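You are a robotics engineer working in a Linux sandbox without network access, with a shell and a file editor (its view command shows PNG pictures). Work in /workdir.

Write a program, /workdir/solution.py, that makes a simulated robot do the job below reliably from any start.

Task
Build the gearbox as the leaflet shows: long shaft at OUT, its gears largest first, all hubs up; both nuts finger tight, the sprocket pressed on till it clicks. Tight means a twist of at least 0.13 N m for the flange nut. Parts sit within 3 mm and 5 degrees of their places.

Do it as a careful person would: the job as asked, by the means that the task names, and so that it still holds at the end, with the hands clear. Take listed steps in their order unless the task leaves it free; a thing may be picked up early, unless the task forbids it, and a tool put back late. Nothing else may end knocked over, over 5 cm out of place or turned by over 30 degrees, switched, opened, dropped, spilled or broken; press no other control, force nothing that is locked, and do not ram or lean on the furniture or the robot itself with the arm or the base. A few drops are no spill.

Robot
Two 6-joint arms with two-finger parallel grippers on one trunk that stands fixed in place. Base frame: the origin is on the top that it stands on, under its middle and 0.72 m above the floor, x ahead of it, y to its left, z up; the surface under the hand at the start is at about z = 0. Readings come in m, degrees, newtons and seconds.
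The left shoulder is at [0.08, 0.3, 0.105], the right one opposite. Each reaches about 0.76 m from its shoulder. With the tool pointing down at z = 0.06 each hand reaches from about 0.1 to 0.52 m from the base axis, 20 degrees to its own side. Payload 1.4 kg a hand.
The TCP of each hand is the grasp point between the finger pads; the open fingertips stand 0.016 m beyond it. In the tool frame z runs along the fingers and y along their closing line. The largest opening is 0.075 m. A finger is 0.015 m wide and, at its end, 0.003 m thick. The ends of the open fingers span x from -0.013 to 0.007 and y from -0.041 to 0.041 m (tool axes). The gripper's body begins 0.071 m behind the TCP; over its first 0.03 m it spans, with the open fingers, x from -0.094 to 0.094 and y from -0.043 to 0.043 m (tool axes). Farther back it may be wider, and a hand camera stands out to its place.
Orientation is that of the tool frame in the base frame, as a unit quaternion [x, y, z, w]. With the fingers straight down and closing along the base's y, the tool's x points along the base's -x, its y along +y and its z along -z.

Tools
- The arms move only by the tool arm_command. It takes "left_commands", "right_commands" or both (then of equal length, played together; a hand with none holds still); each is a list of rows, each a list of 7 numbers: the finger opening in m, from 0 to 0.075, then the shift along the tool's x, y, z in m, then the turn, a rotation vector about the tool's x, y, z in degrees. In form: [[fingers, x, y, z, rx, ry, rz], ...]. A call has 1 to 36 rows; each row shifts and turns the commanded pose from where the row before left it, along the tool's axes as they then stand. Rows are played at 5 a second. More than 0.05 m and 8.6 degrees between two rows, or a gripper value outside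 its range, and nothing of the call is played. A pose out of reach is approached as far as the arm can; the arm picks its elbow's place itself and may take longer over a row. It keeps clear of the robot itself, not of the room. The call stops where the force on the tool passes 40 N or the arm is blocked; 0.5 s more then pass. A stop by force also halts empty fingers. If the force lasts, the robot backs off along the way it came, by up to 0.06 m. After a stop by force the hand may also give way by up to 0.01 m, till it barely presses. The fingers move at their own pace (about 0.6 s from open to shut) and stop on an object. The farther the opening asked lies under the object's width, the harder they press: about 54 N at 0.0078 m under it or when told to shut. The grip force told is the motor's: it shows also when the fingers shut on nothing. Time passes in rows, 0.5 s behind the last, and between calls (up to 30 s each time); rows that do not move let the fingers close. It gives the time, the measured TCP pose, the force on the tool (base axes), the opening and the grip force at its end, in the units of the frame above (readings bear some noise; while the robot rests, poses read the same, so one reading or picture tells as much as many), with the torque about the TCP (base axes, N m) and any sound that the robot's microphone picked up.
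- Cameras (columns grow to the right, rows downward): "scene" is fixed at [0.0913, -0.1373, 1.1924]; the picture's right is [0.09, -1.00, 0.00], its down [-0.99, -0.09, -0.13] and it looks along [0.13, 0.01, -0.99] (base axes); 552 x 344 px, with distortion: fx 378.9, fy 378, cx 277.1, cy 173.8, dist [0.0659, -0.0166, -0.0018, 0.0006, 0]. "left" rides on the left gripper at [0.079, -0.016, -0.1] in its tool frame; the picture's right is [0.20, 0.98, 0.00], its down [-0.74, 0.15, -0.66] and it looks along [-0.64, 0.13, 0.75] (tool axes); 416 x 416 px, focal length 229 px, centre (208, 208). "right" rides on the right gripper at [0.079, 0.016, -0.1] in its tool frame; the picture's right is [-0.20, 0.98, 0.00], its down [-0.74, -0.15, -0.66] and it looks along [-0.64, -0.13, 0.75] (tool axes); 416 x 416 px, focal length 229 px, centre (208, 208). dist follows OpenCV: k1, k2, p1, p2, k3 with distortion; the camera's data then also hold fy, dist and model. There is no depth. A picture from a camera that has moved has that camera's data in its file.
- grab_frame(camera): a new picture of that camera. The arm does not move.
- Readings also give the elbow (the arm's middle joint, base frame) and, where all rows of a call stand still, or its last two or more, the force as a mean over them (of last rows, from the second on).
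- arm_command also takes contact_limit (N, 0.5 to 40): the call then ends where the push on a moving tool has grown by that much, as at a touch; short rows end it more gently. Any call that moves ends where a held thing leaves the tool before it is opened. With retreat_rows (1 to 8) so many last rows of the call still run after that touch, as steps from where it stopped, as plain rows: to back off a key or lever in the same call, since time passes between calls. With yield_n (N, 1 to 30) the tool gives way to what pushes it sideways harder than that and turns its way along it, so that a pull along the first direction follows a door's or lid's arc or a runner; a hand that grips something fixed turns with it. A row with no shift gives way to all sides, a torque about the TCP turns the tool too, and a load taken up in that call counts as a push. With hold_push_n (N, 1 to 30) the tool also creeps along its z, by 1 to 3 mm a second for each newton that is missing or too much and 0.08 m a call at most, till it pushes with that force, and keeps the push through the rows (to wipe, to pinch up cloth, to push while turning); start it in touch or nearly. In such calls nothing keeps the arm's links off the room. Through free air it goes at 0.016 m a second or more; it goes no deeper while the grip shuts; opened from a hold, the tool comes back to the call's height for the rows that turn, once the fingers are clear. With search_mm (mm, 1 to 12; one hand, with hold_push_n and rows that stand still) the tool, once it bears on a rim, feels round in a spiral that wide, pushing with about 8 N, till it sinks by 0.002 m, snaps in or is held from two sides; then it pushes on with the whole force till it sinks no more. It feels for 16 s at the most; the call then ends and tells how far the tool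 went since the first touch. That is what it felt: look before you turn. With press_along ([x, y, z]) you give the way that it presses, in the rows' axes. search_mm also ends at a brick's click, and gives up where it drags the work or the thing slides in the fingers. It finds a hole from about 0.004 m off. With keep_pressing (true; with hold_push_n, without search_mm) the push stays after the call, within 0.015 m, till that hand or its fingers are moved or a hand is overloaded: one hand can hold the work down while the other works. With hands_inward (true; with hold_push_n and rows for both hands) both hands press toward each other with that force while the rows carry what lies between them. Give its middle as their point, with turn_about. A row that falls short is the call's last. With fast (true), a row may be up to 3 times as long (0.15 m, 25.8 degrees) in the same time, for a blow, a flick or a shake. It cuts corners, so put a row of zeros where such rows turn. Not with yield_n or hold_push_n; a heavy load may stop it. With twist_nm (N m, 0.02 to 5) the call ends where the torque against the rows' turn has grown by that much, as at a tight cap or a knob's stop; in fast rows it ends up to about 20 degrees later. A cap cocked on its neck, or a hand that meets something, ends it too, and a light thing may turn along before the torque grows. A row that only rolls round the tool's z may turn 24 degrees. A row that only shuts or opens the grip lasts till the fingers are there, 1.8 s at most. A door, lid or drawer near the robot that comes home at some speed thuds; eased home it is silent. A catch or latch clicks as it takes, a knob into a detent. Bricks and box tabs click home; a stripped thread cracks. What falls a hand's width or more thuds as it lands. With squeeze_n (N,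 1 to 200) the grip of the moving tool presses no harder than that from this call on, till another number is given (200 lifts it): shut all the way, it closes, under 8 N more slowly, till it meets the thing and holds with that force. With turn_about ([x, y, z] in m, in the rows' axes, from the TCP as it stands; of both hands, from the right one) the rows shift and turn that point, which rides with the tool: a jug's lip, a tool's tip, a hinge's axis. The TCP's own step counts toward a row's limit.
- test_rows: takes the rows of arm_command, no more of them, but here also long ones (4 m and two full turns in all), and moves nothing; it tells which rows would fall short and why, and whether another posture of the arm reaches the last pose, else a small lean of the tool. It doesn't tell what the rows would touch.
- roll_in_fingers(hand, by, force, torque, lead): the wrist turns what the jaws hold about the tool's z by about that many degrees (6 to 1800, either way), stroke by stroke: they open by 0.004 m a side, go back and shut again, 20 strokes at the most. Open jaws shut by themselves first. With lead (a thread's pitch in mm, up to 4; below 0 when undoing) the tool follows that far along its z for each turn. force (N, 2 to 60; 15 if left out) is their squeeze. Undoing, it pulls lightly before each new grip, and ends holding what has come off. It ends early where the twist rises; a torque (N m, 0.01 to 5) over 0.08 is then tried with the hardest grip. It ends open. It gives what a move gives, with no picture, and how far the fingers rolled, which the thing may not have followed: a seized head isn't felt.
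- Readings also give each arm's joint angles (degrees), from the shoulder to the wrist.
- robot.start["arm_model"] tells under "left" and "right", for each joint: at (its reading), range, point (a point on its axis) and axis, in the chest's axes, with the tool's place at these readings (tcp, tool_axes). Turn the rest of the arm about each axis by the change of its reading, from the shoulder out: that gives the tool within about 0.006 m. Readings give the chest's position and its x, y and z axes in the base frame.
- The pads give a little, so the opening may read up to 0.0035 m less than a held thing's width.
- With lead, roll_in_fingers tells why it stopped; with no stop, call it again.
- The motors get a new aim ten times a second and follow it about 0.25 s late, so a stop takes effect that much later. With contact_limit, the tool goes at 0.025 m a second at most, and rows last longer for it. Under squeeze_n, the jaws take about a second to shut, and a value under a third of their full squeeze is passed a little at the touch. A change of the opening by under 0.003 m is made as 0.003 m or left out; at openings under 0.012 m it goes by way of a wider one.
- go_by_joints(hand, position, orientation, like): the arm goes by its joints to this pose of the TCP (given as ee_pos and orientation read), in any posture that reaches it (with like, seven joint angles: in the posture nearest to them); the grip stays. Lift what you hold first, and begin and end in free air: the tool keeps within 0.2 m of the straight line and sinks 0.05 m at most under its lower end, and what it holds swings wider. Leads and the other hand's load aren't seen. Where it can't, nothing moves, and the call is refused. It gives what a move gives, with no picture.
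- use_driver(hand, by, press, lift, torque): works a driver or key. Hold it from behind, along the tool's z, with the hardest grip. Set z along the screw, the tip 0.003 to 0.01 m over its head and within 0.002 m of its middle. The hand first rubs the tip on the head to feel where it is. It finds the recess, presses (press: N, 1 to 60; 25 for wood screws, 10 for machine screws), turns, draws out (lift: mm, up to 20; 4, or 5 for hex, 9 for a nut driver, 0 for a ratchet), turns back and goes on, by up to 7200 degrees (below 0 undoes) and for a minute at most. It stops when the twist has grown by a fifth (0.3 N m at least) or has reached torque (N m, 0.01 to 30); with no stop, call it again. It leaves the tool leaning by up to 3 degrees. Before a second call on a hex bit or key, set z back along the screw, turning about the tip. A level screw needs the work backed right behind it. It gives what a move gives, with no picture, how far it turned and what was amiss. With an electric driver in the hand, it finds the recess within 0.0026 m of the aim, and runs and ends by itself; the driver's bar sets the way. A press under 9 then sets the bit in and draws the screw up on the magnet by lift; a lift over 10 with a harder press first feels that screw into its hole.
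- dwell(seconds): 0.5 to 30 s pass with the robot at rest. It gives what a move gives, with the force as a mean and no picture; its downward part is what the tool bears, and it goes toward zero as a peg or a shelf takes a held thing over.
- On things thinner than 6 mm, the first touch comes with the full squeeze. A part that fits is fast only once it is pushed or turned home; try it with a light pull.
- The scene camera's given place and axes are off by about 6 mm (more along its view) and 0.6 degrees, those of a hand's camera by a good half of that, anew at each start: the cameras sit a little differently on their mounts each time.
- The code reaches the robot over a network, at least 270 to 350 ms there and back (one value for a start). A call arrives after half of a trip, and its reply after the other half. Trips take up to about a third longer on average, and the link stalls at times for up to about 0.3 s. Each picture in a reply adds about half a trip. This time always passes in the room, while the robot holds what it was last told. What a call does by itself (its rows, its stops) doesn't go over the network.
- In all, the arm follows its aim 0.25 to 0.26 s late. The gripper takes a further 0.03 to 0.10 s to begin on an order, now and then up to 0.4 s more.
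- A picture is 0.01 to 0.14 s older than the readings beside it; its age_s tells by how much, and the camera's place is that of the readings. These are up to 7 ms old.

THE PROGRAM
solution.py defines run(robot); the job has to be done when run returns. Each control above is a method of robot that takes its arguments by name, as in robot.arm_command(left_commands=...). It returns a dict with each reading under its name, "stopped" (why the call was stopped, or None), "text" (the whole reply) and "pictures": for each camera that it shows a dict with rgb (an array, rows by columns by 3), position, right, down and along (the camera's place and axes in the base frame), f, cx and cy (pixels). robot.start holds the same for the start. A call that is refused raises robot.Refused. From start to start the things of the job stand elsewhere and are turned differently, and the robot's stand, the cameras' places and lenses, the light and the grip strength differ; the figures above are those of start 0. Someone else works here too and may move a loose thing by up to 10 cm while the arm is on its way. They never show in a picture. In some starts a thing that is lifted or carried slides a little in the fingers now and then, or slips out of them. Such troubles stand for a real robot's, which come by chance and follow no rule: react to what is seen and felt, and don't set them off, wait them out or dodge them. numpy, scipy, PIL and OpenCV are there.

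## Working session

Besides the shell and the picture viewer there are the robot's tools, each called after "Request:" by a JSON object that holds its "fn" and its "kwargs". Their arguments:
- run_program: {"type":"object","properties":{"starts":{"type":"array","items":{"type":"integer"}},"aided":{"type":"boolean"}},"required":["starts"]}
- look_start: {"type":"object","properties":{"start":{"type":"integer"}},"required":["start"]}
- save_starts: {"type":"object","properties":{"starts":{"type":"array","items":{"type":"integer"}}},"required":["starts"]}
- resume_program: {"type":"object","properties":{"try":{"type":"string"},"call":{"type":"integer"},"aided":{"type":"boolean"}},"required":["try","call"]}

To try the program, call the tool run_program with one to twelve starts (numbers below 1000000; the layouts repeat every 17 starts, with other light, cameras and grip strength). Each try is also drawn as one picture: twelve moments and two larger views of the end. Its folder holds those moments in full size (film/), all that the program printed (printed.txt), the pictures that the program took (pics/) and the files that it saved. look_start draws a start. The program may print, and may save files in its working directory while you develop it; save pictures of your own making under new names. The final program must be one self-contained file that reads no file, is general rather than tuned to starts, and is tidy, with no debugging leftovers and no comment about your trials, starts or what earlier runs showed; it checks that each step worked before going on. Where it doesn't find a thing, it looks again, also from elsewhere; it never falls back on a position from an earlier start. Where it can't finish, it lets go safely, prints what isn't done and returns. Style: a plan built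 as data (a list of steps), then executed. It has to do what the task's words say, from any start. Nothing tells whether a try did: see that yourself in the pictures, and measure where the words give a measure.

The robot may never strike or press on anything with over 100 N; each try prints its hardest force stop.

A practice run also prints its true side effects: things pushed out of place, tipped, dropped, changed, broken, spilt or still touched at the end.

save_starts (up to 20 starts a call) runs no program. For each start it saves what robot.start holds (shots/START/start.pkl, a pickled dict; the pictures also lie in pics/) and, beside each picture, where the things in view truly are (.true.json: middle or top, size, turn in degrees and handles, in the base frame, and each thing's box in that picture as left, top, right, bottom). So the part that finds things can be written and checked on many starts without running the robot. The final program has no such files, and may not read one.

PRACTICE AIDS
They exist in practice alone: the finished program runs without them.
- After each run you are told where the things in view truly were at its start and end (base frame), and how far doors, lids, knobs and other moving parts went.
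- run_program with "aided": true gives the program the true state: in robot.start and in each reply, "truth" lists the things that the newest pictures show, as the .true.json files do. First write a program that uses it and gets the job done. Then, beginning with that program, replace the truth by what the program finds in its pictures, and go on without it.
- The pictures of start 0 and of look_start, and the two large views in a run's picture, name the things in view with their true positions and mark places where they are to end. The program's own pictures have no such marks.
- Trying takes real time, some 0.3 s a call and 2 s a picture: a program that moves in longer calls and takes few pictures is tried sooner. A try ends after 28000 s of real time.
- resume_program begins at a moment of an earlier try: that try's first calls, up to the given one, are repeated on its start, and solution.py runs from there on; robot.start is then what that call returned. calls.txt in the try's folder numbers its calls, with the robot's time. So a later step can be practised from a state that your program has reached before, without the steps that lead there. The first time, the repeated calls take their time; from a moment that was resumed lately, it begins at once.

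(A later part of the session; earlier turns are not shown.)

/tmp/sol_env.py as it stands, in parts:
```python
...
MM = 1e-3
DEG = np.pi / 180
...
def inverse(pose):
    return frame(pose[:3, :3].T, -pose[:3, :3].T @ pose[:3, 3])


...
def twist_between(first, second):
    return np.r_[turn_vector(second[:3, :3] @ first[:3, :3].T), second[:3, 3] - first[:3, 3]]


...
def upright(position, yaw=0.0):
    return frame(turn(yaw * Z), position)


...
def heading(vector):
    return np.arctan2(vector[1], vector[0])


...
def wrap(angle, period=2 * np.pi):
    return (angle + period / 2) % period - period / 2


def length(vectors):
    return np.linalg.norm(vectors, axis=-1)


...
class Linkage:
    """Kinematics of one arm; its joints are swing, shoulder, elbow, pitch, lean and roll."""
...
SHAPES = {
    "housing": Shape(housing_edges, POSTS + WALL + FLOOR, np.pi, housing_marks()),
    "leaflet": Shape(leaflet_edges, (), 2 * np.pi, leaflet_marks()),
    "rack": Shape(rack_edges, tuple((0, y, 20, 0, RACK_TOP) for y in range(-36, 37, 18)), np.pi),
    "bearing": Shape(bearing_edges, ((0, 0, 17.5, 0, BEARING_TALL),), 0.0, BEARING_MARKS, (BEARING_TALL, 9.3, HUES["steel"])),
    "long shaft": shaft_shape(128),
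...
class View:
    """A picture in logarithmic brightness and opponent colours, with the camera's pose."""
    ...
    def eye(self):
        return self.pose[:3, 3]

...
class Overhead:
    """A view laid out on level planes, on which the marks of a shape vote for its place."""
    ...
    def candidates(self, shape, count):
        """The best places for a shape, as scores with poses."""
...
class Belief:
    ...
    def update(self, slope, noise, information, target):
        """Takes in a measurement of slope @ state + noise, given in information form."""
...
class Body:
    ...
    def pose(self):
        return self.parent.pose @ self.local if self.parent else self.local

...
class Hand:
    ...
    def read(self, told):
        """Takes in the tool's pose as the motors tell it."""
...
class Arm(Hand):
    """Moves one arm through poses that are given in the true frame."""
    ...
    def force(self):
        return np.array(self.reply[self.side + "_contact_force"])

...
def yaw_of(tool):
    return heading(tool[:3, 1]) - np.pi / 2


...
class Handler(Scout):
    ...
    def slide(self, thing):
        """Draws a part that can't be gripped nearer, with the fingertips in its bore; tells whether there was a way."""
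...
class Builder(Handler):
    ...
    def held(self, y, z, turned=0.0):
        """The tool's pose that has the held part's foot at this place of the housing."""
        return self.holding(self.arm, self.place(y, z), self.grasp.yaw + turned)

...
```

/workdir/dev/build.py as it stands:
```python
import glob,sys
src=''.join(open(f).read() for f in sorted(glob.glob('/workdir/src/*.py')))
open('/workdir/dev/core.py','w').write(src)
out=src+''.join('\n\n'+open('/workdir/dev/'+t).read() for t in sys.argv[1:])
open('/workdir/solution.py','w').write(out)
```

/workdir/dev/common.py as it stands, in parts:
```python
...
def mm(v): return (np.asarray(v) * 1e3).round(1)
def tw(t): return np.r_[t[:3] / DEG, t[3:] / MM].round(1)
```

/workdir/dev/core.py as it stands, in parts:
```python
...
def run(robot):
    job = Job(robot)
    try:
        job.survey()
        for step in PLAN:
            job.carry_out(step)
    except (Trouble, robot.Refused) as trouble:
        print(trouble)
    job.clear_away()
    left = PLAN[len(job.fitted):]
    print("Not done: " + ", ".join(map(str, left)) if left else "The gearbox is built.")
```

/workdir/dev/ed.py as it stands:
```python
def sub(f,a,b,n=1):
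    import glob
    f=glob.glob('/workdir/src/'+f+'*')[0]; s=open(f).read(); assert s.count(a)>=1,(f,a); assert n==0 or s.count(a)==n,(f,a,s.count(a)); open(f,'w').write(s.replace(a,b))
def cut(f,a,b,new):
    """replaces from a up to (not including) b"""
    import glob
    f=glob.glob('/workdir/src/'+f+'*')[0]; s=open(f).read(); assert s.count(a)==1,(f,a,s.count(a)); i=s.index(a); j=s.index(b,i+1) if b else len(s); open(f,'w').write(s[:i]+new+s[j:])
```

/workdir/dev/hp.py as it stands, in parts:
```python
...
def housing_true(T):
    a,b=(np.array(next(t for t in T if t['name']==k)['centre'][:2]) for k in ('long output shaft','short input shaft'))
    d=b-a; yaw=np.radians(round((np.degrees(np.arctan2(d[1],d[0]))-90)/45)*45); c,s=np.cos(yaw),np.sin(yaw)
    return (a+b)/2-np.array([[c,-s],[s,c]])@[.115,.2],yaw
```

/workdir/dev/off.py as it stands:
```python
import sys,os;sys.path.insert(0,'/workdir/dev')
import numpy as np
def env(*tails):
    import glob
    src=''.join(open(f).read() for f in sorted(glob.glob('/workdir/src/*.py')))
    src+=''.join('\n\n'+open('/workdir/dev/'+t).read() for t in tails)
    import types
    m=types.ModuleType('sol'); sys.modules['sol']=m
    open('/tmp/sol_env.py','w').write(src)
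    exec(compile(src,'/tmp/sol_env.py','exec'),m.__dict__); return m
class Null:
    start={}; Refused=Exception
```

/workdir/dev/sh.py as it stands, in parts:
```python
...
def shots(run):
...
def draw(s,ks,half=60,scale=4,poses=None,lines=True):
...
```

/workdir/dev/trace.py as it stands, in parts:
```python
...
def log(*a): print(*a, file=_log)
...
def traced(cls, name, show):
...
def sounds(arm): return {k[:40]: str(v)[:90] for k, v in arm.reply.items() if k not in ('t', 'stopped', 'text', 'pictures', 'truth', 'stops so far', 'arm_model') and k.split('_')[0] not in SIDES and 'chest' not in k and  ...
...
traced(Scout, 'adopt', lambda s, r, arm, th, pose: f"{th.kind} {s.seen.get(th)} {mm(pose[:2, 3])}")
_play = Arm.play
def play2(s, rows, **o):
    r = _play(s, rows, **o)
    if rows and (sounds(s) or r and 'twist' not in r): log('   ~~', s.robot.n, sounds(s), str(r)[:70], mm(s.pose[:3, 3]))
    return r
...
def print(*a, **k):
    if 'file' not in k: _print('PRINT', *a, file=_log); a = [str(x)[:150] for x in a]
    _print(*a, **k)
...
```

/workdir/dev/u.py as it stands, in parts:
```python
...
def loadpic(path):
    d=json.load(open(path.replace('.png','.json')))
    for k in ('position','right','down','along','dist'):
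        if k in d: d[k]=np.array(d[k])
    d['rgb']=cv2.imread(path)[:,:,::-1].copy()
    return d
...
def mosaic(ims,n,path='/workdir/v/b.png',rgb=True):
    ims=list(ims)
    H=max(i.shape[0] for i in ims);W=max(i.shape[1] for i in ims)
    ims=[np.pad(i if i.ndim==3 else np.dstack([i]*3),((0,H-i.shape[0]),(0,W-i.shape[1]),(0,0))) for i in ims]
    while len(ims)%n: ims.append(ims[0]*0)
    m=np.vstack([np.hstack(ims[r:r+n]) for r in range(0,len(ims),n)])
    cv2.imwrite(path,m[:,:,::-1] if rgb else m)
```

```bash
cd /workdir && python - <<'E'
s=open('dev/trace.py').read()
s=s.replace("_play = Arm.play","""traced(Handler, 'slide_attitude', lambda s, r, arm, th, end: r and f"{mm(th.position)} -> {mm(end)} {(np.array(r) / [DEG, DEG, DEG, MM]).round()}")
_push = Linkage.pushing
_play = Arm.play""")
s=s.replace("""    if rows and (sounds(s) or r and 'twist' not in r): log('   ~~', s.robot.n, sounds(s), str(r)[:70], mm(s.pose[:3, 3]))""","""    if rows and (sounds(s) or r and 'twist' not in r or s.held and s.held.kind == 'sprocket' and s.force[2] > 5): log('   ~~', s.robot.n, sounds(s), str(r)[:70], mm(s.pose[:3, 3]), s.force, s.held and tw(twist_between(np.eye(4), s.held.pose))[:2])""")
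open('dev/trace.py','w').write(s)
E
cat > dev/sum.py <<'E'
"""sum.py RUN : one block a start"""
import sys,glob,re,os
for d in sorted(glob.glob('/workdir/runs/%s_*'%sys.argv[1]),key=lambda d:int(d.split('start')[1])):
    if not os.path.exists(d+'/log.txt'): print(d,'no log'); continue
    L=open(d+'/log.txt').read().split('\n'); st=[l for l in L if l.startswith('==')]; n=int(d.split('start')[1])
    print('#',os.path.basename(d),'L%d'%(n%17),'steps',len(st),'survey',st and st[0].split()[-3],'last',st and ' '.join(st[-1].split()[-3:]))
    cur='';seen=0
    for l in L:
        if l.startswith('=='): cur=l[3:].split(' on the')[0][:18]
        if l.startswith('   !!') or l.startswith('   ~~') and ('heard' in l or 'None' not in l) or l.startswith('PRINT') and ('Not done' in l or 'built' in l):
            seen+=1
            if seen<=int((sys.argv+[9])[2]) or l.startswith('PRINT'): print('  ',cur,'|',re.sub(r'\s+',' ',l)[:150])
E
python dev/build.py common.py trace.py
```

```text
(no output)
```

Request:
{"fn": "run_program", "kwargs": {"starts": [19,23,26,24,30,28,20,31,17,22], "aided": true}}

```text
start 19: the program ran to its end; ended at 656 s after 291 calls; force stops 0; side effects: none; picture: runs/021_start19/film.png
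truly, at the start (base frame, m): ball bearing middle [0.653, 0.41, 0.006], turned 166.0 degrees; short input shaft middle [0.51, 0.388, 0.059], turned -90.0 degrees; ball bearing middle [0.393, 0.5, 0.006], turned -102.0 degrees; long output shaft middle [0.51, 0.332, 0.07], turned -90.0 degrees; small red-hubbed gear middle [0.302, 0.339, 0.01], turned 25.0 degrees; large red-hubbed gear middle [0.23, -0.228, 0.01], turned -56.0 degrees; small yellow-hubbed gear middle [0.295, 0.419, 0.01], turned -38.0 degrees; large yellow-hubbed gear middle [0.255, 0.039, 0.01], turned 88.0 degrees; large blue-hubbed gear middle [0.15, 0.364, 0.01], turned 85.0 degrees; small blue-hubbed gear middle [0.341, -0.287, 0.01], turned 119.0 degrees; large green-hubbed gear middle [0.401, 0.366, 0.01], turned 5.0 degrees; small green-hubbed gear middle [0.481, 0.002, 0.01], turned 148.0 degrees; bearing bridge middle [0.182, 0.148, 0.006], turned 164.0 degrees; flange nut middle [0.494, -0.127, 0.006], turned -40.0 degrees; flange nut middle [0.536, 0.272, 0.006], turned -172.0 degrees; drive sprocket middle [0.378, -0.154, 0.008], turned -127.0 degrees
truly, at the end (base frame, m): ball bearing middle [0.395, 0.185, 0.022], turned 141.0 degrees; short input shaft middle [0.395, 0.185, 0.067], turned 126.0 degrees; ball bearing middle [0.395, 0.135, 0.022], turned -112.0 degrees; long output shaft middle [0.554, 0.327, 0.029], turned -96.0 degrees; small red-hubbed gear middle [0.302, 0.339, 0.01], turned 25.0 degrees; large red-hubbed gear middle [0.23, -0.228, 0.01], turned -56.0 degrees; small yellow-hubbed gear middle [0.295, 0.419, 0.01], turned -38.0 degrees; large yellow-hubbed gear middle [0.255, 0.039, 0.01], turned 88.0 degrees; large blue-hubbed gear middle [0.15, 0.364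, 0.01], turned 85.0 degrees; small blue-hubbed gear middle [0.341, -0.287, 0.01], turned 119.0 degrees; large green-hubbed gear middle [0.401, 0.366, 0.01], turned 5.0 degrees; small green-hubbed gear middle [0.481, 0.002, 0.01], turned 148.0 degrees; bearing bridge middle [0.182, 0.148, 0.006], turned 164.0 degrees; flange nut middle [0.494, -0.127, 0.006], turned -40.0 degrees; flange nut middle [0.536, 0.272, 0.006], turned -172.0 degrees; drive sprocket middle [0.378, -0.154, 0.008], turned -127.0 degrees
bearing on the OUT side: the bearing is not where it was
bearing on the IN side: the left arm was stopped: stopped in row 5 (left hand): the held thing left the tool; the commanded pose is now the measured o
long shaft on the OUT side: the left arm was stopped: stopped in row 4 (left hand): the held thing left the tool; the commanded pose is now the measur
long shaft on the OUT side: the long shaft is not where it was
long shaft on the OUT side: the long shaft is not where it was
long shaft on the OUT side: the long shaft is not where it was
long shaft on the OUT side: the long shaft is not where it was
long shaft on the OUT side: the long shaft is not where it was
long shaft on the OUT side: the long shaft is not where it was
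long shaft on the OUT side: the long shaft is not where it was
gave up on the long shaft on the OUT side
Not done: long shaft on the OUT side, small red gear on the IN side, large red gear on the OUT side, small yellow gear on the IN side, large yellow ge

start 23: the program ran to its end; ended at 1618 s after 519 calls; force stops 0; side effects: none; picture: runs/021_start23/film.png
truly, at the start (base frame, m): ball bearing middle [0.676, 0.404, 0.006], turned 92.0 degrees; short input shaft middle [0.51, 0.388, 0.059], turned -90.0 degrees; ball bearing middle [0.599, 0.61, 0.006], turned 85.0 degrees; long output shaft middle [0.51, 0.332, 0.07], turned -90.0 degrees; small red-hubbed gear middle [0.145, 0.248, 0.01], turned 4.0 degrees; large red-hubbed gear middle [0.226, -0.164, 0.01], turned -102.0 degrees; small yellow-hubbed gear middle [0.457, 0.438, 0.01], turned -91.0 degrees; large yellow-hubbed gear middle [0.157, -0.032, 0.01], turned 171.0 degrees; large blue-hubbed gear middle [0.284, 0.479, 0.01], turned 68.0 degrees; small blue-hubbed gear middle [0.337, -0.249, 0.01], turned 58.0 degrees; large green-hubbed gear middle [0.386, 0.331, 0.01], turned 52.0 degrees; small green-hubbed gear middle [0.368, -0.045, 0.01], turned -6.0 degrees; bearing bridge middle [0.239, 0.115, 0.006], turned -39.0 degrees; flange nut middle [0.505, 0.175, 0.006], turned 148.0 degrees; flange nut middle [0.338, -0.116, 0.006], turned 119.0 degrees; drive sprocket middle [0.493, 0.065, 0.008], turned 176.0 degrees
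truly, at the end (base frame, m): ball bearing middle [0.681, 0.385, 0.018], turned 12.0 degrees; short input shaft middle [0.51, 0.388, 0.059], turned -90.0 degrees; ball bearing middle [0.395, 0.135, 0.022], turned 26.0 degrees; long output shaft middle [0.51, 0.332, 0.07], turned -90.0 degrees; small red-hubbed gear middle [0.145, 0.248, 0.01], turned 4.0 degrees; large red-hubbed gear middle [0.226, -0.164, 0.01], turned -102.0 degrees; small yellow-hubbed gear middle [0.457, 0.438, 0.01], turned -91.0 degrees; large yellow-hubbed gear middle [0.157, -0.032, 0.01], turned 171.0 degrees; large blue-hubbed gear middle [0.284, 0.479, 0.01], turned 68.0 degrees; small blue-hubbed gear middle [0.337, -0.249, 0.01], turned 58.0 degrees; large green-hubbed gear middle [0.386, 0.331, 0.01], turned 52.0 degrees; small green-hubbed gear middle [0.368, -0.045, 0.01], turned -6.0 degrees; bearing bridge middle [0.239, 0.115, 0.006], turned -39.0 degrees; flange nut middle [0.505, 0.175, 0.006], turned 148.0 degrees; flange nut middle [0.338, -0.116, 0.006], turned 119.0 degrees; drive sprocket middle [0.493, 0.065, 0.008], turned 176.0 degrees
bearing on the IN side: the left arm was stopped: stopped in row 5 (left hand): the held thing left the tool; the commanded pose is now the measured o
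bearing on the IN side: found no bearing
bearing on the IN side: found no bearing
bearing on the IN side: found no bearing
bearing on the IN side: found no bearing
bearing on the IN side: found no bearing
bearing on the IN side: found no bearing
bearing on the IN side: found no bearing
gave up on the bearing on the IN side
Not done: bearing on the IN side, short shaft on the IN side, long shaft on the OUT side, small red gear on the IN side, large red gear on the OUT sid

start 26: the program ran to its end; ended at 30 s after 13 calls; force stops 0; side effects: none; picture: runs/021_start26/film.png
truly, at the start (base frame, m): ball bearing middle [0.823, 0.235, 0.006], turned -177.0 degrees; short input shaft middle [0.635, 0.197, 0.059], turned -135.0 degrees; ball bearing middle [0.69, 0.345, 0.006], turned -44.0 degrees; long output shaft middle [0.595, 0.157, 0.07], turned -135.0 degrees; small red-hubbed gear middle [0.375, 0.416, 0.01], turned 178.0 degrees; large red-hubbed gear middle [0.105, 0.148, 0.01], turned 61.0 degrees; small yellow-hubbed gear middle [0.464, 0.335, 0.01], turned -87.0 degrees; large yellow-hubbed gear middle [0.211, 0.175, 0.01], turned -48.0 degrees; large blue-hubbed gear middle [0.467, 0.485, 0.01], turned 86.0 degrees; small blue-hubbed gear middle [0.265, -0.14, 0.01], turned 86.0 degrees; large green-hubbed gear middle [0.517, 0.248, 0.01], turned 164.0 degrees; small green-hubbed gear middle [0.317, -0.049, 0.01], turned 35.0 degrees; bearing bridge middle [0.278, 0.296, 0.006], turned -82.0 degrees; flange nut middle [0.16, -0.018, 0.006], turned -134.0 degrees; flange nut middle [0.237, -0.071, 0.006], turned -26.0 degrees; drive sprocket middle [0.194, -0.229, 0.008], turned 167.0 degrees
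truly, at the end (base frame, m): ball bearing middle [0.823, 0.235, 0.006], turned -177.0 degrees; short input shaft middle [0.635, 0.197, 0.059], turned -135.0 degrees; ball bearing middle [0.69, 0.345, 0.006], turned -44.0 degrees; long output shaft middle [0.595, 0.157, 0.07], turned -135.0 degrees; small red-hubbed gear middle [0.375, 0.416, 0.01], turned 178.0 degrees; large red-hubbed gear middle [0.105, 0.148, 0.01], turned 61.0 degrees; small yellow-hubbed gear middle [0.464, 0.335, 0.01], turned -87.0 degrees; large yellow-hubbed gear middle [0.211, 0.175, 0.01], turned -48.0 degrees; large blue-hubbed gear middle [0.467, 0.485, 0.01], turned 86.0 degrees; small blue-hubbed gear middle [0.265, -0.14, 0.01], turned 86.0 degrees; large green-hubbed gear middle [0.517, 0.248, 0.01], turned 164.0 degrees; small green-hubbed gear middle [0.317, -0.049, 0.01], turned 35.0 degrees; bearing bridge middle [0.278, 0.296, 0.006], turned -82.0 degrees; flange nut middle [0.16, -0.018, 0.006], turned -134.0 degrees; flange nut middle [0.237, -0.071, 0.006], turned -26.0 degrees; drive sprocket middle [0.194, -0.229, 0.008], turned 167.0 degrees
found no housing with a leaflet behind it
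Not done: bearing on the OUT side, bearing on the IN side, short shaft on the IN side, long shaft on the OUT side, small red gear on the IN side, larg

start 24: the program ran to its end; ended at 1435 s after 664 calls; force stops 0; side effects: none; picture: runs/021_start24/film.png
truly, at the start (base frame, m): ball bearing middle [0.484, 0.18, 0.006], turned -108.0 degrees; short input shaft middle [0.51, -0.012, 0.059], turned -90.0 degrees; ball bearing middle [0.545, 0.081, 0.006], turned -72.0 degrees; long output shaft middle [0.51, -0.068, 0.07], turned -90.0 degrees; small red-hubbed gear middle [0.308, -0.086, 0.01], turned -6.0 degrees; large red-hubbed gear middle [0.144, -0.56, 0.01], turned -20.0 degrees; small yellow-hubbed gear middle [0.374, 0.067, 0.01], turned 153.0 degrees; large yellow-hubbed gear middle [0.194, -0.413, 0.01], turned 25.0 degrees; large blue-hubbed gear middle [0.148, -0.031, 0.01], turned -141.0 degrees; small blue-hubbed gear middle [0.34, -0.618, 0.01], turned -149.0 degrees; large green-hubbed gear middle [0.417, -0.066, 0.01], turned 162.0 degrees; small green-hubbed gear middle [0.496, -0.323, 0.01], turned -171.0 degrees; bearing bridge middle [0.165, -0.172, 0.006], turned -19.0 degrees; flange nut middle [0.156, -0.28, 0.006], turned -95.0 degrees; flange nut middle [0.289, -0.27, 0.006], turned 119.0 degrees; drive sprocket middle [0.498, -0.565, 0.008], turned 135.0 degrees
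truly, at the end (base frame, m): ball bearing middle [0.395, -0.215, 0.022], turned 107.0 degrees; short input shaft middle [0.395, -0.215, 0.067], turned -72.0 degrees; long output shaft middle [0.395, -0.265, 0.078], turned -98.0 degrees; small red-hubbed gear middle [0.395, -0.215, 0.041], turned 3.0 degrees; large red-hubbed gear middle [0.395, -0.265, 0.041], turned 73.0 degrees; small yellow-hubbed gear middle [0.395, -0.215, 0.06], turned 107.0 degrees; large yellow-hubbed gear middle [0.395, -0.265, 0.06], turned 115.0 degrees; large blue-hubbed gear middle [0.395, -0.215, 0.079], turned -176.0 degrees; small blue-hubbed gear middle [0.395, -0.265, 0.079], turned -81.0 degrees; large green-hubbed gear middle [0.395, -0.215, 0.098], turned 148.0 degrees; small green-hubbed gear middle [0.395, -0.265, 0.098], turned -176.0 degrees; bearing bridge middle [0.396, -0.24, 0.115], turned -90.0 degrees; flange nut middle [0.395, -0.152, 0.127], turned -23.0 degrees; flange nut middle [0.395, -0.328, 0.127], turned 71.0 degrees; drive sprocket middle [0.395, -0.265, 0.131], turned 171.0 degrees
large red gear on the OUT side: the right arm was stopped: stopped in row 6 (right hand): the held thing left the tool; the commanded pose is now the 
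small blue gear on the OUT side: the small blue gear is not where it was
The gearbox is built.

start 30: the program ran to its end; ended at 1533 s after 663 calls; force stops 0; side effects: none; picture: runs/021_start30/film.png
truly, at the start (base frame, m): ball bearing middle [0.34, 0.162, 0.006], turned -58.0 degrees; short input shaft middle [0.298, 0.069, 0.059], turned -45.0 degrees; ball bearing middle [0.111, 0.141, 0.006], turned -146.0 degrees; long output shaft middle [0.338, 0.03, 0.07], turned -45.0 degrees; small red-hubbed gear middle [0.178, -0.178, 0.01], turned 73.0 degrees; large red-hubbed gear middle [0.477, -0.555, 0.01], turned 172.0 degrees; small yellow-hubbed gear middle [0.142, 0.032, 0.01], turned 110.0 degrees; large yellow-hubbed gear middle [0.417, -0.458, 0.01], turned 87.0 degrees; large blue-hubbed gear middle [0.109, -0.076, 0.01], turned -76.0 degrees; small blue-hubbed gear middle [0.645, -0.394, 0.01], turned -56.0 degrees; large green-hubbed gear middle [0.274, -0.022, 0.01], turned -39.0 degrees; small green-hubbed gear middle [0.556, -0.35, 0.01], turned -29.0 degrees; bearing bridge middle [0.323, -0.283, 0.006], turned 137.0 degrees; flange nut middle [0.62, -0.187, 0.006], turned 151.0 degrees; drive sprocket middle [0.536, -0.208, 0.008], turned -71.0 degrees; leaflet middle [0.599, 0.028, 0.133], turned -46.0 degrees
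truly, at the end (base frame, m): ball bearing middle [0.36, -0.156, 0.022], turned 88.0 degrees; short input shaft middle [0.36, -0.156, 0.067], turned -156.0 degrees; long output shaft middle [0.396, -0.191, 0.078], turned -76.0 degrees; large red-hubbed gear middle [0.396, -0.191, 0.041], turned -121.0 degrees; small yellow-hubbed gear middle [0.36, -0.155, 0.06], turned 118.0 degrees; large yellow-hubbed gear middle [0.396, -0.191, 0.06], turned 154.0 degrees; large blue-hubbed gear middle [0.36, -0.156, 0.079], turned -61.0 degrees; small blue-hubbed gear middle [0.396, -0.191, 0.079], turned -20.0 degrees; large green-hubbed gear middle [0.36, -0.155, 0.098], turned -76.0 degrees; bearing bridge middle [0.378, -0.173, 0.115], turned 135.0 degrees; flange nut middle [0.316, -0.111, 0.127], turned 175.0 degrees; flange nut middle [0.441, -0.235, 0.127], turned 135.0 degrees; drive sprocket middle [0.396, -0.191, 0.131], turned -23.0 degrees
small green gear on the OUT side: the right arm was stopped: stopped in row 9 (right hand): the held thing left the tool; the commanded pose is now th
The gearbox is built.

start 28: the program ran to its end; ended at 31 s after 13 calls; force stops 0; side effects: none; picture: runs/021_start28/film.png
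truly, at the start (base frame, m): ball bearing middle [0.231, 0.408, 0.006], turned 125.0 degrees; short input shaft middle [0.46, 0.338, 0.059], turned -90.0 degrees; ball bearing middle [0.463, 0.205, 0.006], turned 80.0 degrees; long output shaft middle [0.46, 0.282, 0.07], turned -90.0 degrees; small red-hubbed gear middle [0.153, 0.162, 0.01], turned -125.0 degrees; small yellow-hubbed gear middle [0.338, 0.422, 0.01], turned -88.0 degrees; large yellow-hubbed gear middle [0.129, -0.024, 0.01], turned -29.0 degrees; large blue-hubbed gear middle [0.183, 0.327, 0.01], turned 94.0 degrees; small blue-hubbed gear middle [0.399, -0.247, 0.01], turned 23.0 degrees; large green-hubbed gear middle [0.378, 0.289, 0.01], turned -161.0 degrees; small green-hubbed gear middle [0.258, -0.077, 0.01], turned 180.0 degrees; bearing bridge middle [0.407, -0.084, 0.006], turned -90.0 degrees; flange nut middle [0.459, 0.114, 0.006], turned -135.0 degrees; flange nut middle [0.403, -0.312, 0.006], turned -16.0 degrees; drive sprocket middle [0.588, -0.154, 0.008], turned 101.0 degrees; leaflet middle [0.609, 0.104, 0.133], turned -89.0 degrees
truly, at the end (base frame, m): short input shaft middle [0.46, 0.338, 0.059], turned -90.0 degrees; ball bearing middle [0.463, 0.205, 0.006], turned 80.0 degrees; long output shaft middle [0.46, 0.282, 0.07], turned -90.0 degrees; small red-hubbed gear middle [0.153, 0.162, 0.01], turned -125.0 degrees; large red-hubbed gear middle [0.188, -0.236, 0.01], turned -35.0 degrees; small yellow-hubbed gear middle [0.338, 0.422, 0.01], turned -88.0 degrees; large yellow-hubbed gear middle [0.129, -0.024, 0.01], turned -29.0 degrees; large blue-hubbed gear middle [0.183, 0.327, 0.01], turned 94.0 degrees; small blue-hubbed gear middle [0.399, -0.247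, 0.01], turned 23.0 degrees; large green-hubbed gear middle [0.378, 0.289, 0.01], turned -161.0 degrees; small green-hubbed gear middle [0.258, -0.077, 0.01], turned 180.0 degrees; bearing bridge middle [0.407, -0.084, 0.006], turned -90.0 degrees; flange nut middle [0.459, 0.114, 0.006], turned -135.0 degrees; flange nut middle [0.403, -0.312, 0.006], turned -16.0 degrees; drive sprocket middle [0.588, -0.154, 0.008], turned 101.0 degrees
found no housing with a leaflet behind it
Not done: bearing on the OUT side, bearing on the IN side, short shaft on the IN side, long shaft on the OUT side, small red gear on the IN side, larg

start 20: the program ran to its end; ended at 31 s after 13 calls; force stops 0; side effects: none; picture: runs/021_start20/film.png
truly, at the start (base frame, m): ball bearing middle [0.193, 0.467, 0.006], turned -170.0 degrees; short input shaft middle [0.46, 0.338, 0.059], turned -90.0 degrees; ball bearing middle [0.466, 0.414, 0.006], turned 169.0 degrees; long output shaft middle [0.46, 0.282, 0.07], turned -90.0 degrees; small red-hubbed gear middle [0.203, 0.158, 0.01], turned -15.0 degrees; large red-hubbed gear middle [0.025, -0.108, 0.01], turned -39.0 degrees; small yellow-hubbed gear middle [0.357, 0.436, 0.01], turned -135.0 degrees; large yellow-hubbed gear middle [0.203, -0.054, 0.01], turned 179.0 degrees; large blue-hubbed gear middle [0.241, 0.377, 0.01], turned -30.0 degrees; small blue-hubbed gear middle [0.323, -0.161, 0.01], turned 129.0 degrees; large green-hubbed gear middle [0.371, 0.28, 0.01], turned -44.0 degrees; bearing bridge middle [0.128, 0.102, 0.006], turned 95.0 degrees; flange nut middle [0.246, 0.106, 0.006], turned -172.0 degrees; drive sprocket middle [0.58, -0.16, 0.008], turned -99.0 degrees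; leaflet middle [0.624, 0.159, 0.133], turned -87.0 degrees
truly, at the end (base frame, m): ball bearing middle [0.193, 0.467, 0.006], turned -170.0 degrees; short input shaft middle [0.46, 0.338, 0.059], turned -90.0 degrees; ball bearing middle [0.466, 0.414, 0.006], turned 169.0 degrees; long output shaft middle [0.46, 0.282, 0.07], turned -90.0 degrees; small red-hubbed gear middle [0.203, 0.158, 0.01], turned -15.0 degrees; large red-hubbed gear middle [0.025, -0.108, 0.01], turned -39.0 degrees; small yellow-hubbed gear middle [0.357, 0.436, 0.01], turned -135.0 degrees; large yellow-hubbed gear middle [0.203, -0.054, 0.01], turned 179.0 degrees; large blue-hubbed gear middle [0.241, 0.377, 0.01], turned -30.0 degrees; small blue-hubbed gear middle [0.323, -0.161, 0.01], turned 129.0 degrees; large green-hubbed gear middle [0.371, 0.28, 0.01], turned -44.0 degrees; small green-hubbed gear middle [0.349, -0.058, 0.01], turned -20.0 degrees; bearing bridge middle [0.128, 0.102, 0.006], turned 95.0 degrees; flange nut middle [0.18, -0.206, 0.006], turned -113.0 degrees; flange nut middle [0.246, 0.106, 0.006], turned -172.0 degrees; drive sprocket middle [0.58, -0.16, 0.008], turned -99.0 degrees
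found no housing with a leaflet behind it
Not done: bearing on the OUT side, bearing on the IN side, short shaft on the IN side, long shaft on the OUT side, small red gear on the IN side, larg

start 31: the program ran to its end; ended at 1270 s after 575 calls; force stops 0; side effects: none; picture: runs/021_start31/film.png
truly, at the start (base frame, m): ball bearing middle [0.498, 0.456, 0.006], turned 122.0 degrees; short input shaft middle [0.564, 0.197, 0.059], turned -135.0 degrees; ball bearing middle [0.647, 0.392, 0.006], turned -17.0 degrees; long output shaft middle [0.525, 0.157, 0.07], turned -135.0 degrees; small red-hubbed gear middle [0.361, 0.279, 0.01], turned 77.0 degrees; large red-hubbed gear middle [-0.087, 0.081, 0.01], turned -71.0 degrees; small yellow-hubbed gear middle [0.532, 0.37, 0.01], turned 152.0 degrees; large yellow-hubbed gear middle [0.1, 0.126, 0.01], turned -53.0 degrees; large blue-hubbed gear middle [0.421, 0.362, 0.01], turned 38.0 degrees; small blue-hubbed gear middle [0.163, -0.141, 0.01], turned 148.0 degrees; large green-hubbed gear middle [0.458, 0.249, 0.01], turned 97.0 degrees; small green-hubbed gear middle [0.162, 0.002, 0.01], turned -56.0 degrees; bearing bridge middle [0.229, 0.352, 0.006], turned -16.0 degrees; flange nut middle [0.117, 0.044, 0.006], turned -80.0 degrees; flange nut middle [0.208, 0.143, 0.006], turned -159.0 degrees; drive sprocket middle [0.327, -0.053, 0.008], turned -83.0 degrees
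truly, at the end (base frame, m): short input shaft middle [0.34, 0.134, 0.067], turned -136.0 degrees; ball bearing middle [0.34, 0.134, 0.022], turned -50.0 degrees; long output shaft middle [0.304, 0.099, 0.078], turned -143.0 degrees; small red-hubbed gear middle [0.34, 0.134, 0.041], turned 70.0 degrees; large red-hubbed gear middle [0.304, 0.099, 0.041], turned -19.0 degrees; small yellow-hubbed gear middle [0.34, 0.134, 0.06], turned 139.0 degrees; large yellow-hubbed gear middle [0.304, 0.099, 0.06], turned -42.0 degrees; large blue-hubbed gear middle [0.34, 0.135, 0.079], turned 16.0 degrees; small blue-hubbed gear middle [0.304, 0.099, 0.079], turned -151.0 degrees; large green-hubbed gear middle [0.34, 0.135, 0.098], turned 81.0 degrees; small green-hubbed gear middle [0.304, 0.1, 0.098], turned 28.0 degrees; bearing bridge middle [0.322, 0.117, 0.115], turned 45.0 degrees; flange nut middle [0.26, 0.054, 0.127], turned -95.0 degrees; flange nut middle [0.384, 0.179, 0.127], turned -122.0 degrees; drive sprocket middle [0.304, 0.099, 0.131], turned -80.0 degrees; leaflet middle [0.517, -0.102, 0.133], turned -136.0 degrees
The gearbox is built.

start 17: the program ran to its end; ended at 1051 s after 530 calls; force stops 0; side effects: none; picture: runs/021_start17/film.png
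truly, at the start (base frame, m): ball bearing middle [0.138, -0.089, 0.006], turned 146.0 degrees; short input shaft middle [0.51, -0.012, 0.059], turned -90.0 degrees; ball bearing middle [0.554, 0.088, 0.006], turned -179.0 degrees; long output shaft middle [0.51, -0.068, 0.07], turned -90.0 degrees; small red-hubbed gear middle [0.29, -0.09, 0.01], turned 106.0 degrees; large red-hubbed gear middle [0.261, -0.633, 0.01], turned -132.0 degrees; small yellow-hubbed gear middle [0.412, 0.07, 0.01], turned -113.0 degrees; large yellow-hubbed gear middle [0.263, -0.487, 0.01], turned -93.0 degrees; large blue-hubbed gear middle [0.262, 0.068, 0.01], turned -47.0 degrees; small blue-hubbed gear middle [0.391, -0.546, 0.01], turned 4.0 degrees; large green-hubbed gear middle [0.368, -0.06, 0.01], turned 171.0 degrees; bearing bridge middle [0.203, -0.227, 0.006], turned -177.0 degrees; flange nut middle [0.435, -0.643, 0.006], turned -104.0 degrees; flange nut middle [0.507, -0.222, 0.006], turned 146.0 degrees; drive sprocket middle [0.524, -0.556, 0.008], turned -89.0 degrees; leaflet middle [0.658, -0.233, 0.133], turned -97.0 degrees
truly, at the end (base frame, m): ball bearing middle [0.361, -0.402, 0.006], turned 100.0 degrees; short input shaft middle [0.51, -0.012, 0.059], turned -90.0 degrees; ball bearing middle [0.554, 0.088, 0.006], turned -179.0 degrees; long output shaft middle [0.51, -0.068, 0.07], turned -90.0 degrees; small red-hubbed gear middle [0.29, -0.09, 0.01], turned 106.0 degrees; large red-hubbed gear middle [0.261, -0.633, 0.01], turned -132.0 degrees; small yellow-hubbed gear middle [0.412, 0.07, 0.01], turned -113.0 degrees; large yellow-hubbed gear middle [0.263, -0.487, 0.01], turned -93.0 degrees; large blue-hubbed gear middle [0.262, 0.068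, 0.01], turned -47.0 degrees; small blue-hubbed gear middle [0.391, -0.546, 0.01], turned 4.0 degrees; large green-hubbed gear middle [0.368, -0.06, 0.01], turned 171.0 degrees; small green-hubbed gear middle [0.247, -0.325, 0.01], turned -58.0 degrees; bearing bridge middle [0.203, -0.227, 0.006], turned -177.0 degrees; flange nut middle [0.435, -0.643, 0.006], turned -104.0 degrees; flange nut middle [0.507, -0.222, 0.006], turned 146.0 degrees; drive sprocket middle [0.524, -0.556, 0.008], turned -89.0 degrees
bearing on the OUT side: the bearing does not go in
bearing on the OUT side: the bearing does not go in
bearing on the OUT side: the bearing does not go in
bearing on the OUT side: the bearing does not go in
bearing on the OUT side: the bearing does not go in
bearing on the OUT side: the bearing does not go in
bearing on the OUT side: the bearing does not go in
bearing on the OUT side: the right arm was stopped: stopped in row 6 (right hand): the held thing left the tool; the commanded pose is now the measure
gave up on the bearing on the OUT side
Not done: bearing on the OUT side, bearing on the IN side, short shaft on the IN side, long shaft on the OUT side, small red gear on the IN side, larg

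start 22: the program ran to its end; ended at 1376 s after 633 calls; force stops 0; side effects: none; picture: runs/021_start22/film.png
truly, at the start (base frame, m): ball bearing middle [0.616, 0.422, 0.006], turned -32.0 degrees; short input shaft middle [0.51, 0.388, 0.059], turned -90.0 degrees; ball bearing middle [0.587, 0.546, 0.006], turned 58.0 degrees; long output shaft middle [0.51, 0.332, 0.07], turned -90.0 degrees; small red-hubbed gear middle [0.264, 0.363, 0.01], turned 123.0 degrees; large red-hubbed gear middle [0.203, -0.234, 0.01], turned -174.0 degrees; small yellow-hubbed gear middle [0.373, 0.446, 0.01], turned -33.0 degrees; large yellow-hubbed gear middle [0.148, -0.082, 0.01], turned 45.0 degrees; large blue-hubbed gear middle [0.242, 0.511, 0.01], turned 158.0 degrees; small blue-hubbed gear middle [0.41, -0.151, 0.01], turned -7.0 degrees; large green-hubbed gear middle [0.254, 0.23, 0.01], turned 64.0 degrees; small green-hubbed gear middle [0.505, -0.063, 0.01], turned -162.0 degrees; bearing bridge middle [0.337, 0.017, 0.006], turned 172.0 degrees; flange nut middle [0.2, 0.151, 0.006], turned -99.0 degrees; flange nut middle [0.426, -0.066, 0.006], turned -51.0 degrees; drive sprocket middle [0.465, -0.235, 0.008], turned -92.0 degrees
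truly, at the end (base frame, m): short input shaft middle [0.395, 0.185, 0.067], turned -155.0 degrees; ball bearing middle [0.395, 0.185, 0.022], turned -7.0 degrees; long output shaft middle [0.395, 0.135, 0.078], turned -100.0 degrees; small red-hubbed gear middle [0.395, 0.185, 0.041], turned 99.0 degrees; large red-hubbed gear middle [0.395, 0.135, 0.041], turned -61.0 degrees; large yellow-hubbed gear middle [0.395, 0.135, 0.06], turned 116.0 degrees; large blue-hubbed gear middle [0.395, 0.185, 0.079], turned 105.0 degrees; small blue-hubbed gear middle [0.395, 0.135, 0.079], turned 27.0 degrees; large green-hubbed gear middle [0.395, 0.185, 0.098], turned 70.0 degrees; small green-hubbed gear middle [0.395, 0.135, 0.098], turned -140.0 degrees; bearing bridge middle [0.395, 0.16, 0.115], turned 90.0 degrees; flange nut middle [0.395, 0.248, 0.127], turned -113.0 degrees; flange nut middle [0.395, 0.072, 0.127], turned -76.0 degrees; drive sprocket middle [0.395, 0.135, 0.131], turned -13.0 degrees; clogged filter element middle [0.365, -0.805, 0.038], turned -90.0 degrees; clean filter element middle [0.28, -0.905, 0.038], turned -90.0 degrees
The gearbox is built.
```

```bash
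cd /workdir && python dev/sum.py 021 5 | cut -c1-190; grep -h -B1 -A8 "slide_attitude .*->" runs/021_start19/log.txt runs/021_start23/log.txt | cut -c1-170 | grep -v "attitude None" | head -24; grep -h "~~.*\[" runs/021_start{24,30,31,22}/log.txt | grep -v "left the" | cut -c1-110 | grep -B1 snap
```

```text
# 021_start17 L0 steps 1 survey 167.7 last 167.7 call 51
   bearing |  ~~ 525 {'stopped in row 6 (right hand)': 'the held thing left the tool; the commanded pose is now the measured one'} stopped in row 6 (right hand): t
   bearing | PRINT Not done: bearing on the OUT side, bearing on the IN side, short shaft on the IN side, long shaft on the OUT side, small red gear on the IN side
# 021_start19 L2 steps 4 survey 103.4 last 338.9 call 163
   bearing |  ~~ 87 {'stopped in row 5 (left hand)': 'the held thing left the tool; the commanded pose is now the measured one'} stopped in row 5 (left hand): the 
   bearing |  !! 87 put_down the left arm was stopped: stopped in row 5 (left hand): the held thing left the tool; the commanded pose is now the measured one
   long shaft |  ~~ 173 {'stopped in row 4 (left hand)': 'the held thing left the tool; the commanded pose is now the measured one'} stopped in row 4 (left hand): the
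   long shaft | PRINT Not done: long shaft on the OUT side, small red gear on the IN side, large red gear on the OUT side, small yellow gear on the IN side, large yel
# 021_start20 L3 steps 0 survey [] last []
    | PRINT Not done: bearing on the OUT side, bearing on the IN side, short shaft on the IN side, long shaft on the OUT side, small red gear on the IN side
# 021_start22 L5 steps 16 survey 92.5 last 1266.0 call 580
   sprocket |  ~~ 622 {'heard': 'snap'} None [398.7 133.9 145.1] [-0.4 0.9 18.4] [ 0.3 -0.2]
   sprocket | PRINT The gearbox is built.
# 021_start23 L6 steps 2 survey 241.7 last 309.7 call 100
   bearing |  ~~ 108 {'stopped in row 5 (left hand)': 'the held thing left the tool; the commanded pose is now the measured one'} stopped in row 5 (left hand): the
   bearing |  !! 108 put_down the left arm was stopped: stopped in row 5 (left hand): the held thing left the tool; the commanded pose is now the measured one
   bearing | PRINT Not done: bearing on the IN side, short shaft on the IN side, long shaft on the OUT side, small red gear on the IN side, large red gear on the O
# 021_start24 L7 steps 16 survey 94.2 last 1366.1 call 628
   large red gear |  ~~ 214 {'stopped in row 6 (right hand)': 'the held thing left the tool; the commanded pose is now the measured one'} stopped in row 6 (right hand): t
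   sprocket |  ~~ 653 {'heard': 'snap'} None [ 404.3 -254.6 145.8] [-0.8 1.4 25.4] [0.7 0.9]
   sprocket | PRINT The gearbox is built.
# 021_start26 L9 steps 0 survey [] last []
    | PRINT Not done: bearing on the OUT side, bearing on the IN side, short shaft on the IN side, long shaft on the OUT side, small red gear on the IN side
# 021_start28 L11 steps 0 survey [] last []
    | PRINT Not done: bearing on the OUT side, bearing on the IN side, short shaft on the IN side, long shaft on the OUT side, small red gear on the IN side
# 021_start30 L13 steps 16 survey 154.4 last 1461.9 call 624
   small green gear |  ~~ 343 {'heard': 'thud', 'stopped in row 9 (right hand)': 'the held thing left the tool; the commanded pose is now the measured one'} stopped in row 
   sprocket |  ~~ 652 {'heard': 'snap'} None [ 386.3 -191.9 142.2] [ 0.8 0.5 23.9] [-0.1 0.6]
   sprocket | PRINT The gearbox is built.
# 021_start31 L14 steps 16 survey 123.6 last 1202.1 call 534
   sprocket |  ~~ 564 {'heard': 'snap'} None [292.9 96.5 139.9] [ 0.9 -1.2 25.7] [0.6 0.7]
   sprocket | PRINT The gearbox is built.
   ~~ 652  None [ 405.6 -254.2  147.3] [-0.5  0.7 21.6] [0.5 0.6]
   ~~ 653 {'heard': 'snap'} None [ 404.3 -254.6  145.8] [-0.8  1.4 25.4] [0.7 0.9]
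--
   ~~ 651  None [ 387.3 -191.7  144.7] [ 0.2 -0.3 21.6] [-0.2 -0.2]
   ~~ 652 {'heard': 'snap'} None [ 386.3 -191.9  142.2] [ 0.8  0.5 23.9] [-0.1  0.6]
--
   ~~ 563  None [292.8  96.4 142.6] [ 1.6  0.3 24.1] [0.3 0.3]
   ~~ 564 {'heard': 'snap'} None [292.9  96.5 139.9] [ 0.9 -1.2 25.7] [0.6 0.7]
--
   ~~ 621  None [398.5 134.  146.4] [-0.2  0.3 15.8] [ 0.1 -0.2]
   ~~ 622 {'heard': 'snap'} None [398.7 133.9 145.1] [-0.4  0.9 18.4] [ 0.3 -0.2]
```

```bash
cd /workdir/dev && cat > t25.py <<'E'
from off import *
import u,glob,cv2,hp
os.chdir('/tmp'); globals().update({k:v for k,v in vars(env()).items() if not k.startswith('__')})
ims=[]
for run in sys.argv[1:]:
  H,y=hp.housing_true(hp.LAY[str(int(run.split('start')[1])%17)])
  for k,f in enumerate(sorted(glob.glob('/workdir/runs/'+run+'/pics/*scene.png'))[1:4]):
    p=u.loadpic(f); o=Overhead(View(p),[.4,0],.66,.004); c=o.candidates(SHAPES['housing'],3); l=o.candidates(SHAPES['leaflet'],4)
    print(run,[(round(s,2),int(length(q[:2,3]-H)*1e3),int(wrap(heading(q[:3,0])-y,np.pi)/DEG)) for s,q in c],[(round(s,2),(inverse(upright([*H,0],y))@q)[:2,3].round(2).tolist(),int(wrap(heading(q[:3,0])-y)/DEG)) for s,q in l[:2]])
    if k==0: ims.append(p['rgb'])
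u.mosaic(ims,3)
E
python t25.py 021_start20 021_start26 021_start28; grep -c . ../runs/021_start17/log.txt; grep -A14 close_on ../runs/021_start17/log.txt | sed -n 2,14p | cut -c1-170
```

```text
021_start20 [(0.49, 26, 0), (0.41, 366, -32), (0.4, 317, -18)] [(0.58, [-0.48, 0.17], 0), (0.57, [-0.48, 0.03], 0)]
021_start20 [(0.47, 22, 3), (0.4, 362, -29), (0.39, 338, -59)] [(0.59, [-0.48, 0.19], 0), (0.58, [0.48, 0.01], 120)]
021_start20 [(0.48, 22, 3), (0.41, 366, -32), (0.39, 139, -56)] [(0.59, [0.35, 0.34], 138), (0.58, [-0.48, 0.23], 0)]
021_start26 [(0.38, 341, -18), (0.38, 201, -23), (0.38, 370, 39)] [(0.76, [0.2, -0.11], 3), (0.57, [-0.08, -0.03], 162)]
021_start26 [(0.38, 329, 0), (0.38, 458, -32), (0.36, 347, -21)] [(0.71, [0.2, -0.11], 3), (0.63, [-0.08, -0.03], 162)]
021_start26 [(0.42, 329, 0), (0.38, 453, -21), (0.37, 248, -9)] [(0.6, [0.2, -0.12], 3), (0.59, [-0.44, 0.06], 0)]
021_start28 [(0.52, 6, 0), (0.46, 30, -65), (0.44, 54, 0)] [(0.59, [-0.41, 0.28], -167), (0.59, [-0.39, 0.17], -167)]
021_start28 [(0.46, 6, 0), (0.46, 198, -65), (0.41, 34, -56)] [(0.64, [0.37, -0.14], 111), (0.63, [0.42, -0.11], 111)]
021_start28 [(0.37, 241, 72), (0.34, 321, 60), (0.34, 390, -21)] [(0.62, [0.52, -0.07], 111), (0.61, [0.17, -0.01], 2)]
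258
  61 look r24 [True] bearing [  2.5  -0.7 -38.1   1.7 -22.7  47. ] at [ 399.9 -263.3   46.7] true [ 395. -264.] z[47. 59.] tilt 1 yaw 108.0
  65 look r25 [True] bearing [ -0.1   0.3 -37.6   1.2 -25.8  26.4] at [ 399.6 -266.3   26.1] true [ 395. -266.] z[26. 38.] tilt 1 yaw 109.0
  69 look r26 [True] bearing [ -0.4   0.2 -37.6   0.8 -25.2  26.7] at [ 399.3 -265.7   26.4] true [ 395. -266.] z[26. 38.] tilt 2 yaw 109.0
  73 look r27 [True] bearing [ -0.2   0.1 -37.6   1.3 -24.6  27.5] at [ 399.8 -265.    27.2] true [ 395. -265.] z[27. 39.] tilt 1 yaw 109.0
  74 push aim 18.5 got [  0.4  -0.6 -37.6   2.7 -24.8  26. ] F [2.2 0.4 3.2]
  75 push aim 17.5 got [  0.4  -0.6 -37.3   2.7 -25.1  25.9] F [ 1.  -0.1  2.7]
  76 push aim 17.5 got [  0.4  -0.7 -37.4   2.6 -25.6  25.9] F [2.1 0.2 2.6]
  78 look r28 [True] bearing [ -0.    0.3 -37.4   2.3 -26.1  32.4] at [ 400.9 -266.6   32.1] true [ 397. -266.] z[32. 44.] tilt 1 yaw 109.0
  82 look r29 [True] bearing [  0.   -0.  -37.7   1.5 -25.5  28.4] at [ 400.1 -266.    28.1] true [ 396. -266.] z[28. 39.] tilt 1 yaw 109.0
  86 look r30 [True] bearing [ -0.3   0.2 -37.7   1.1 -24.8  27. ] at [ 399.8 -265.3   26.7] true [ 396. -265.] z[26. 38.] tilt 1 yaw 109.0
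  90 look r31 [True] bearing [ -0.2   0.1 -37.7   1.5 -24.7  26.9] at [ 400.2 -265.2   26.6] true [ 396. -265.] z[26. 38.] tilt 1 yaw 109.0
  91 push aim 18.5 got [  0.1  -0.3 -37.7   1.2 -24.2  26.2] F [2.  0.6 3.9]
  92 push aim 17.5 got [  0.2  -0.5 -37.6   1.2 -24.7  26.1] F [ 1.7 -0.3  3.4]
```

View /workdir/v/b.png

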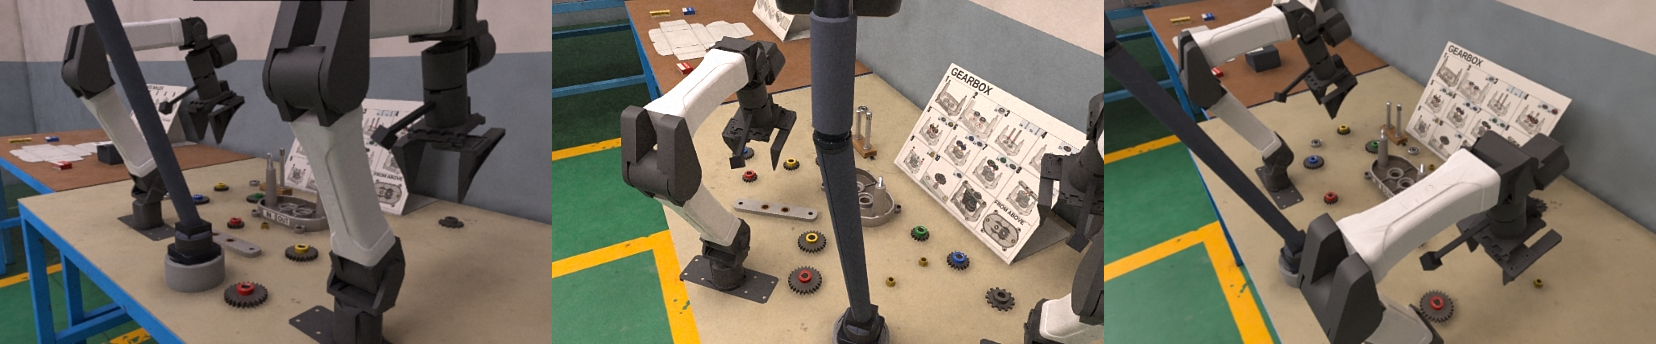

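```bash
cd /workdir
cd dev; grep -E "close_on|put_down" ../runs/021_start17/log.txt | head -3; python - <<'E'
from sh import *
S=shots('021_start17')
for i in (24,27,40,60):
    s=S[i-1]; k=s['held']
    if k: print(i,(inverse(s['tool'])@s['poses'][k])[:3,3].round(4),(s['tool'][:3,2]).round(2),round(yaw_of(s['tool'])/DEG),s['width'])
u.mosaic([draw(S[26],[S[26]['held'],0],208,1.5,lines=False),draw(S[26],[S[26]['held'],0],70,4.4)],2)
E
```

```text
  59 close_on right bearing w 33.7 tilt 0 yaw 75 at [139.8 -90.4   0.6]
  118 put_down [ 360. -400.    0.]
  129 close_on right bearing w 33.7 tilt 0 yaw -60 at [ 359.5 -402.     0.1]
24 [ 0.0007 -0.      0.0178] [ 0.01  0.01 -1.  ] 37 0.0337
27 [0.0012 0.     0.0172] [-0.02 -0.02 -1.  ] 38 0.0337
60 [ 0.0018 -0.0001  0.0181] [-0.03 -0.   -1.  ] 38 0.0333
```

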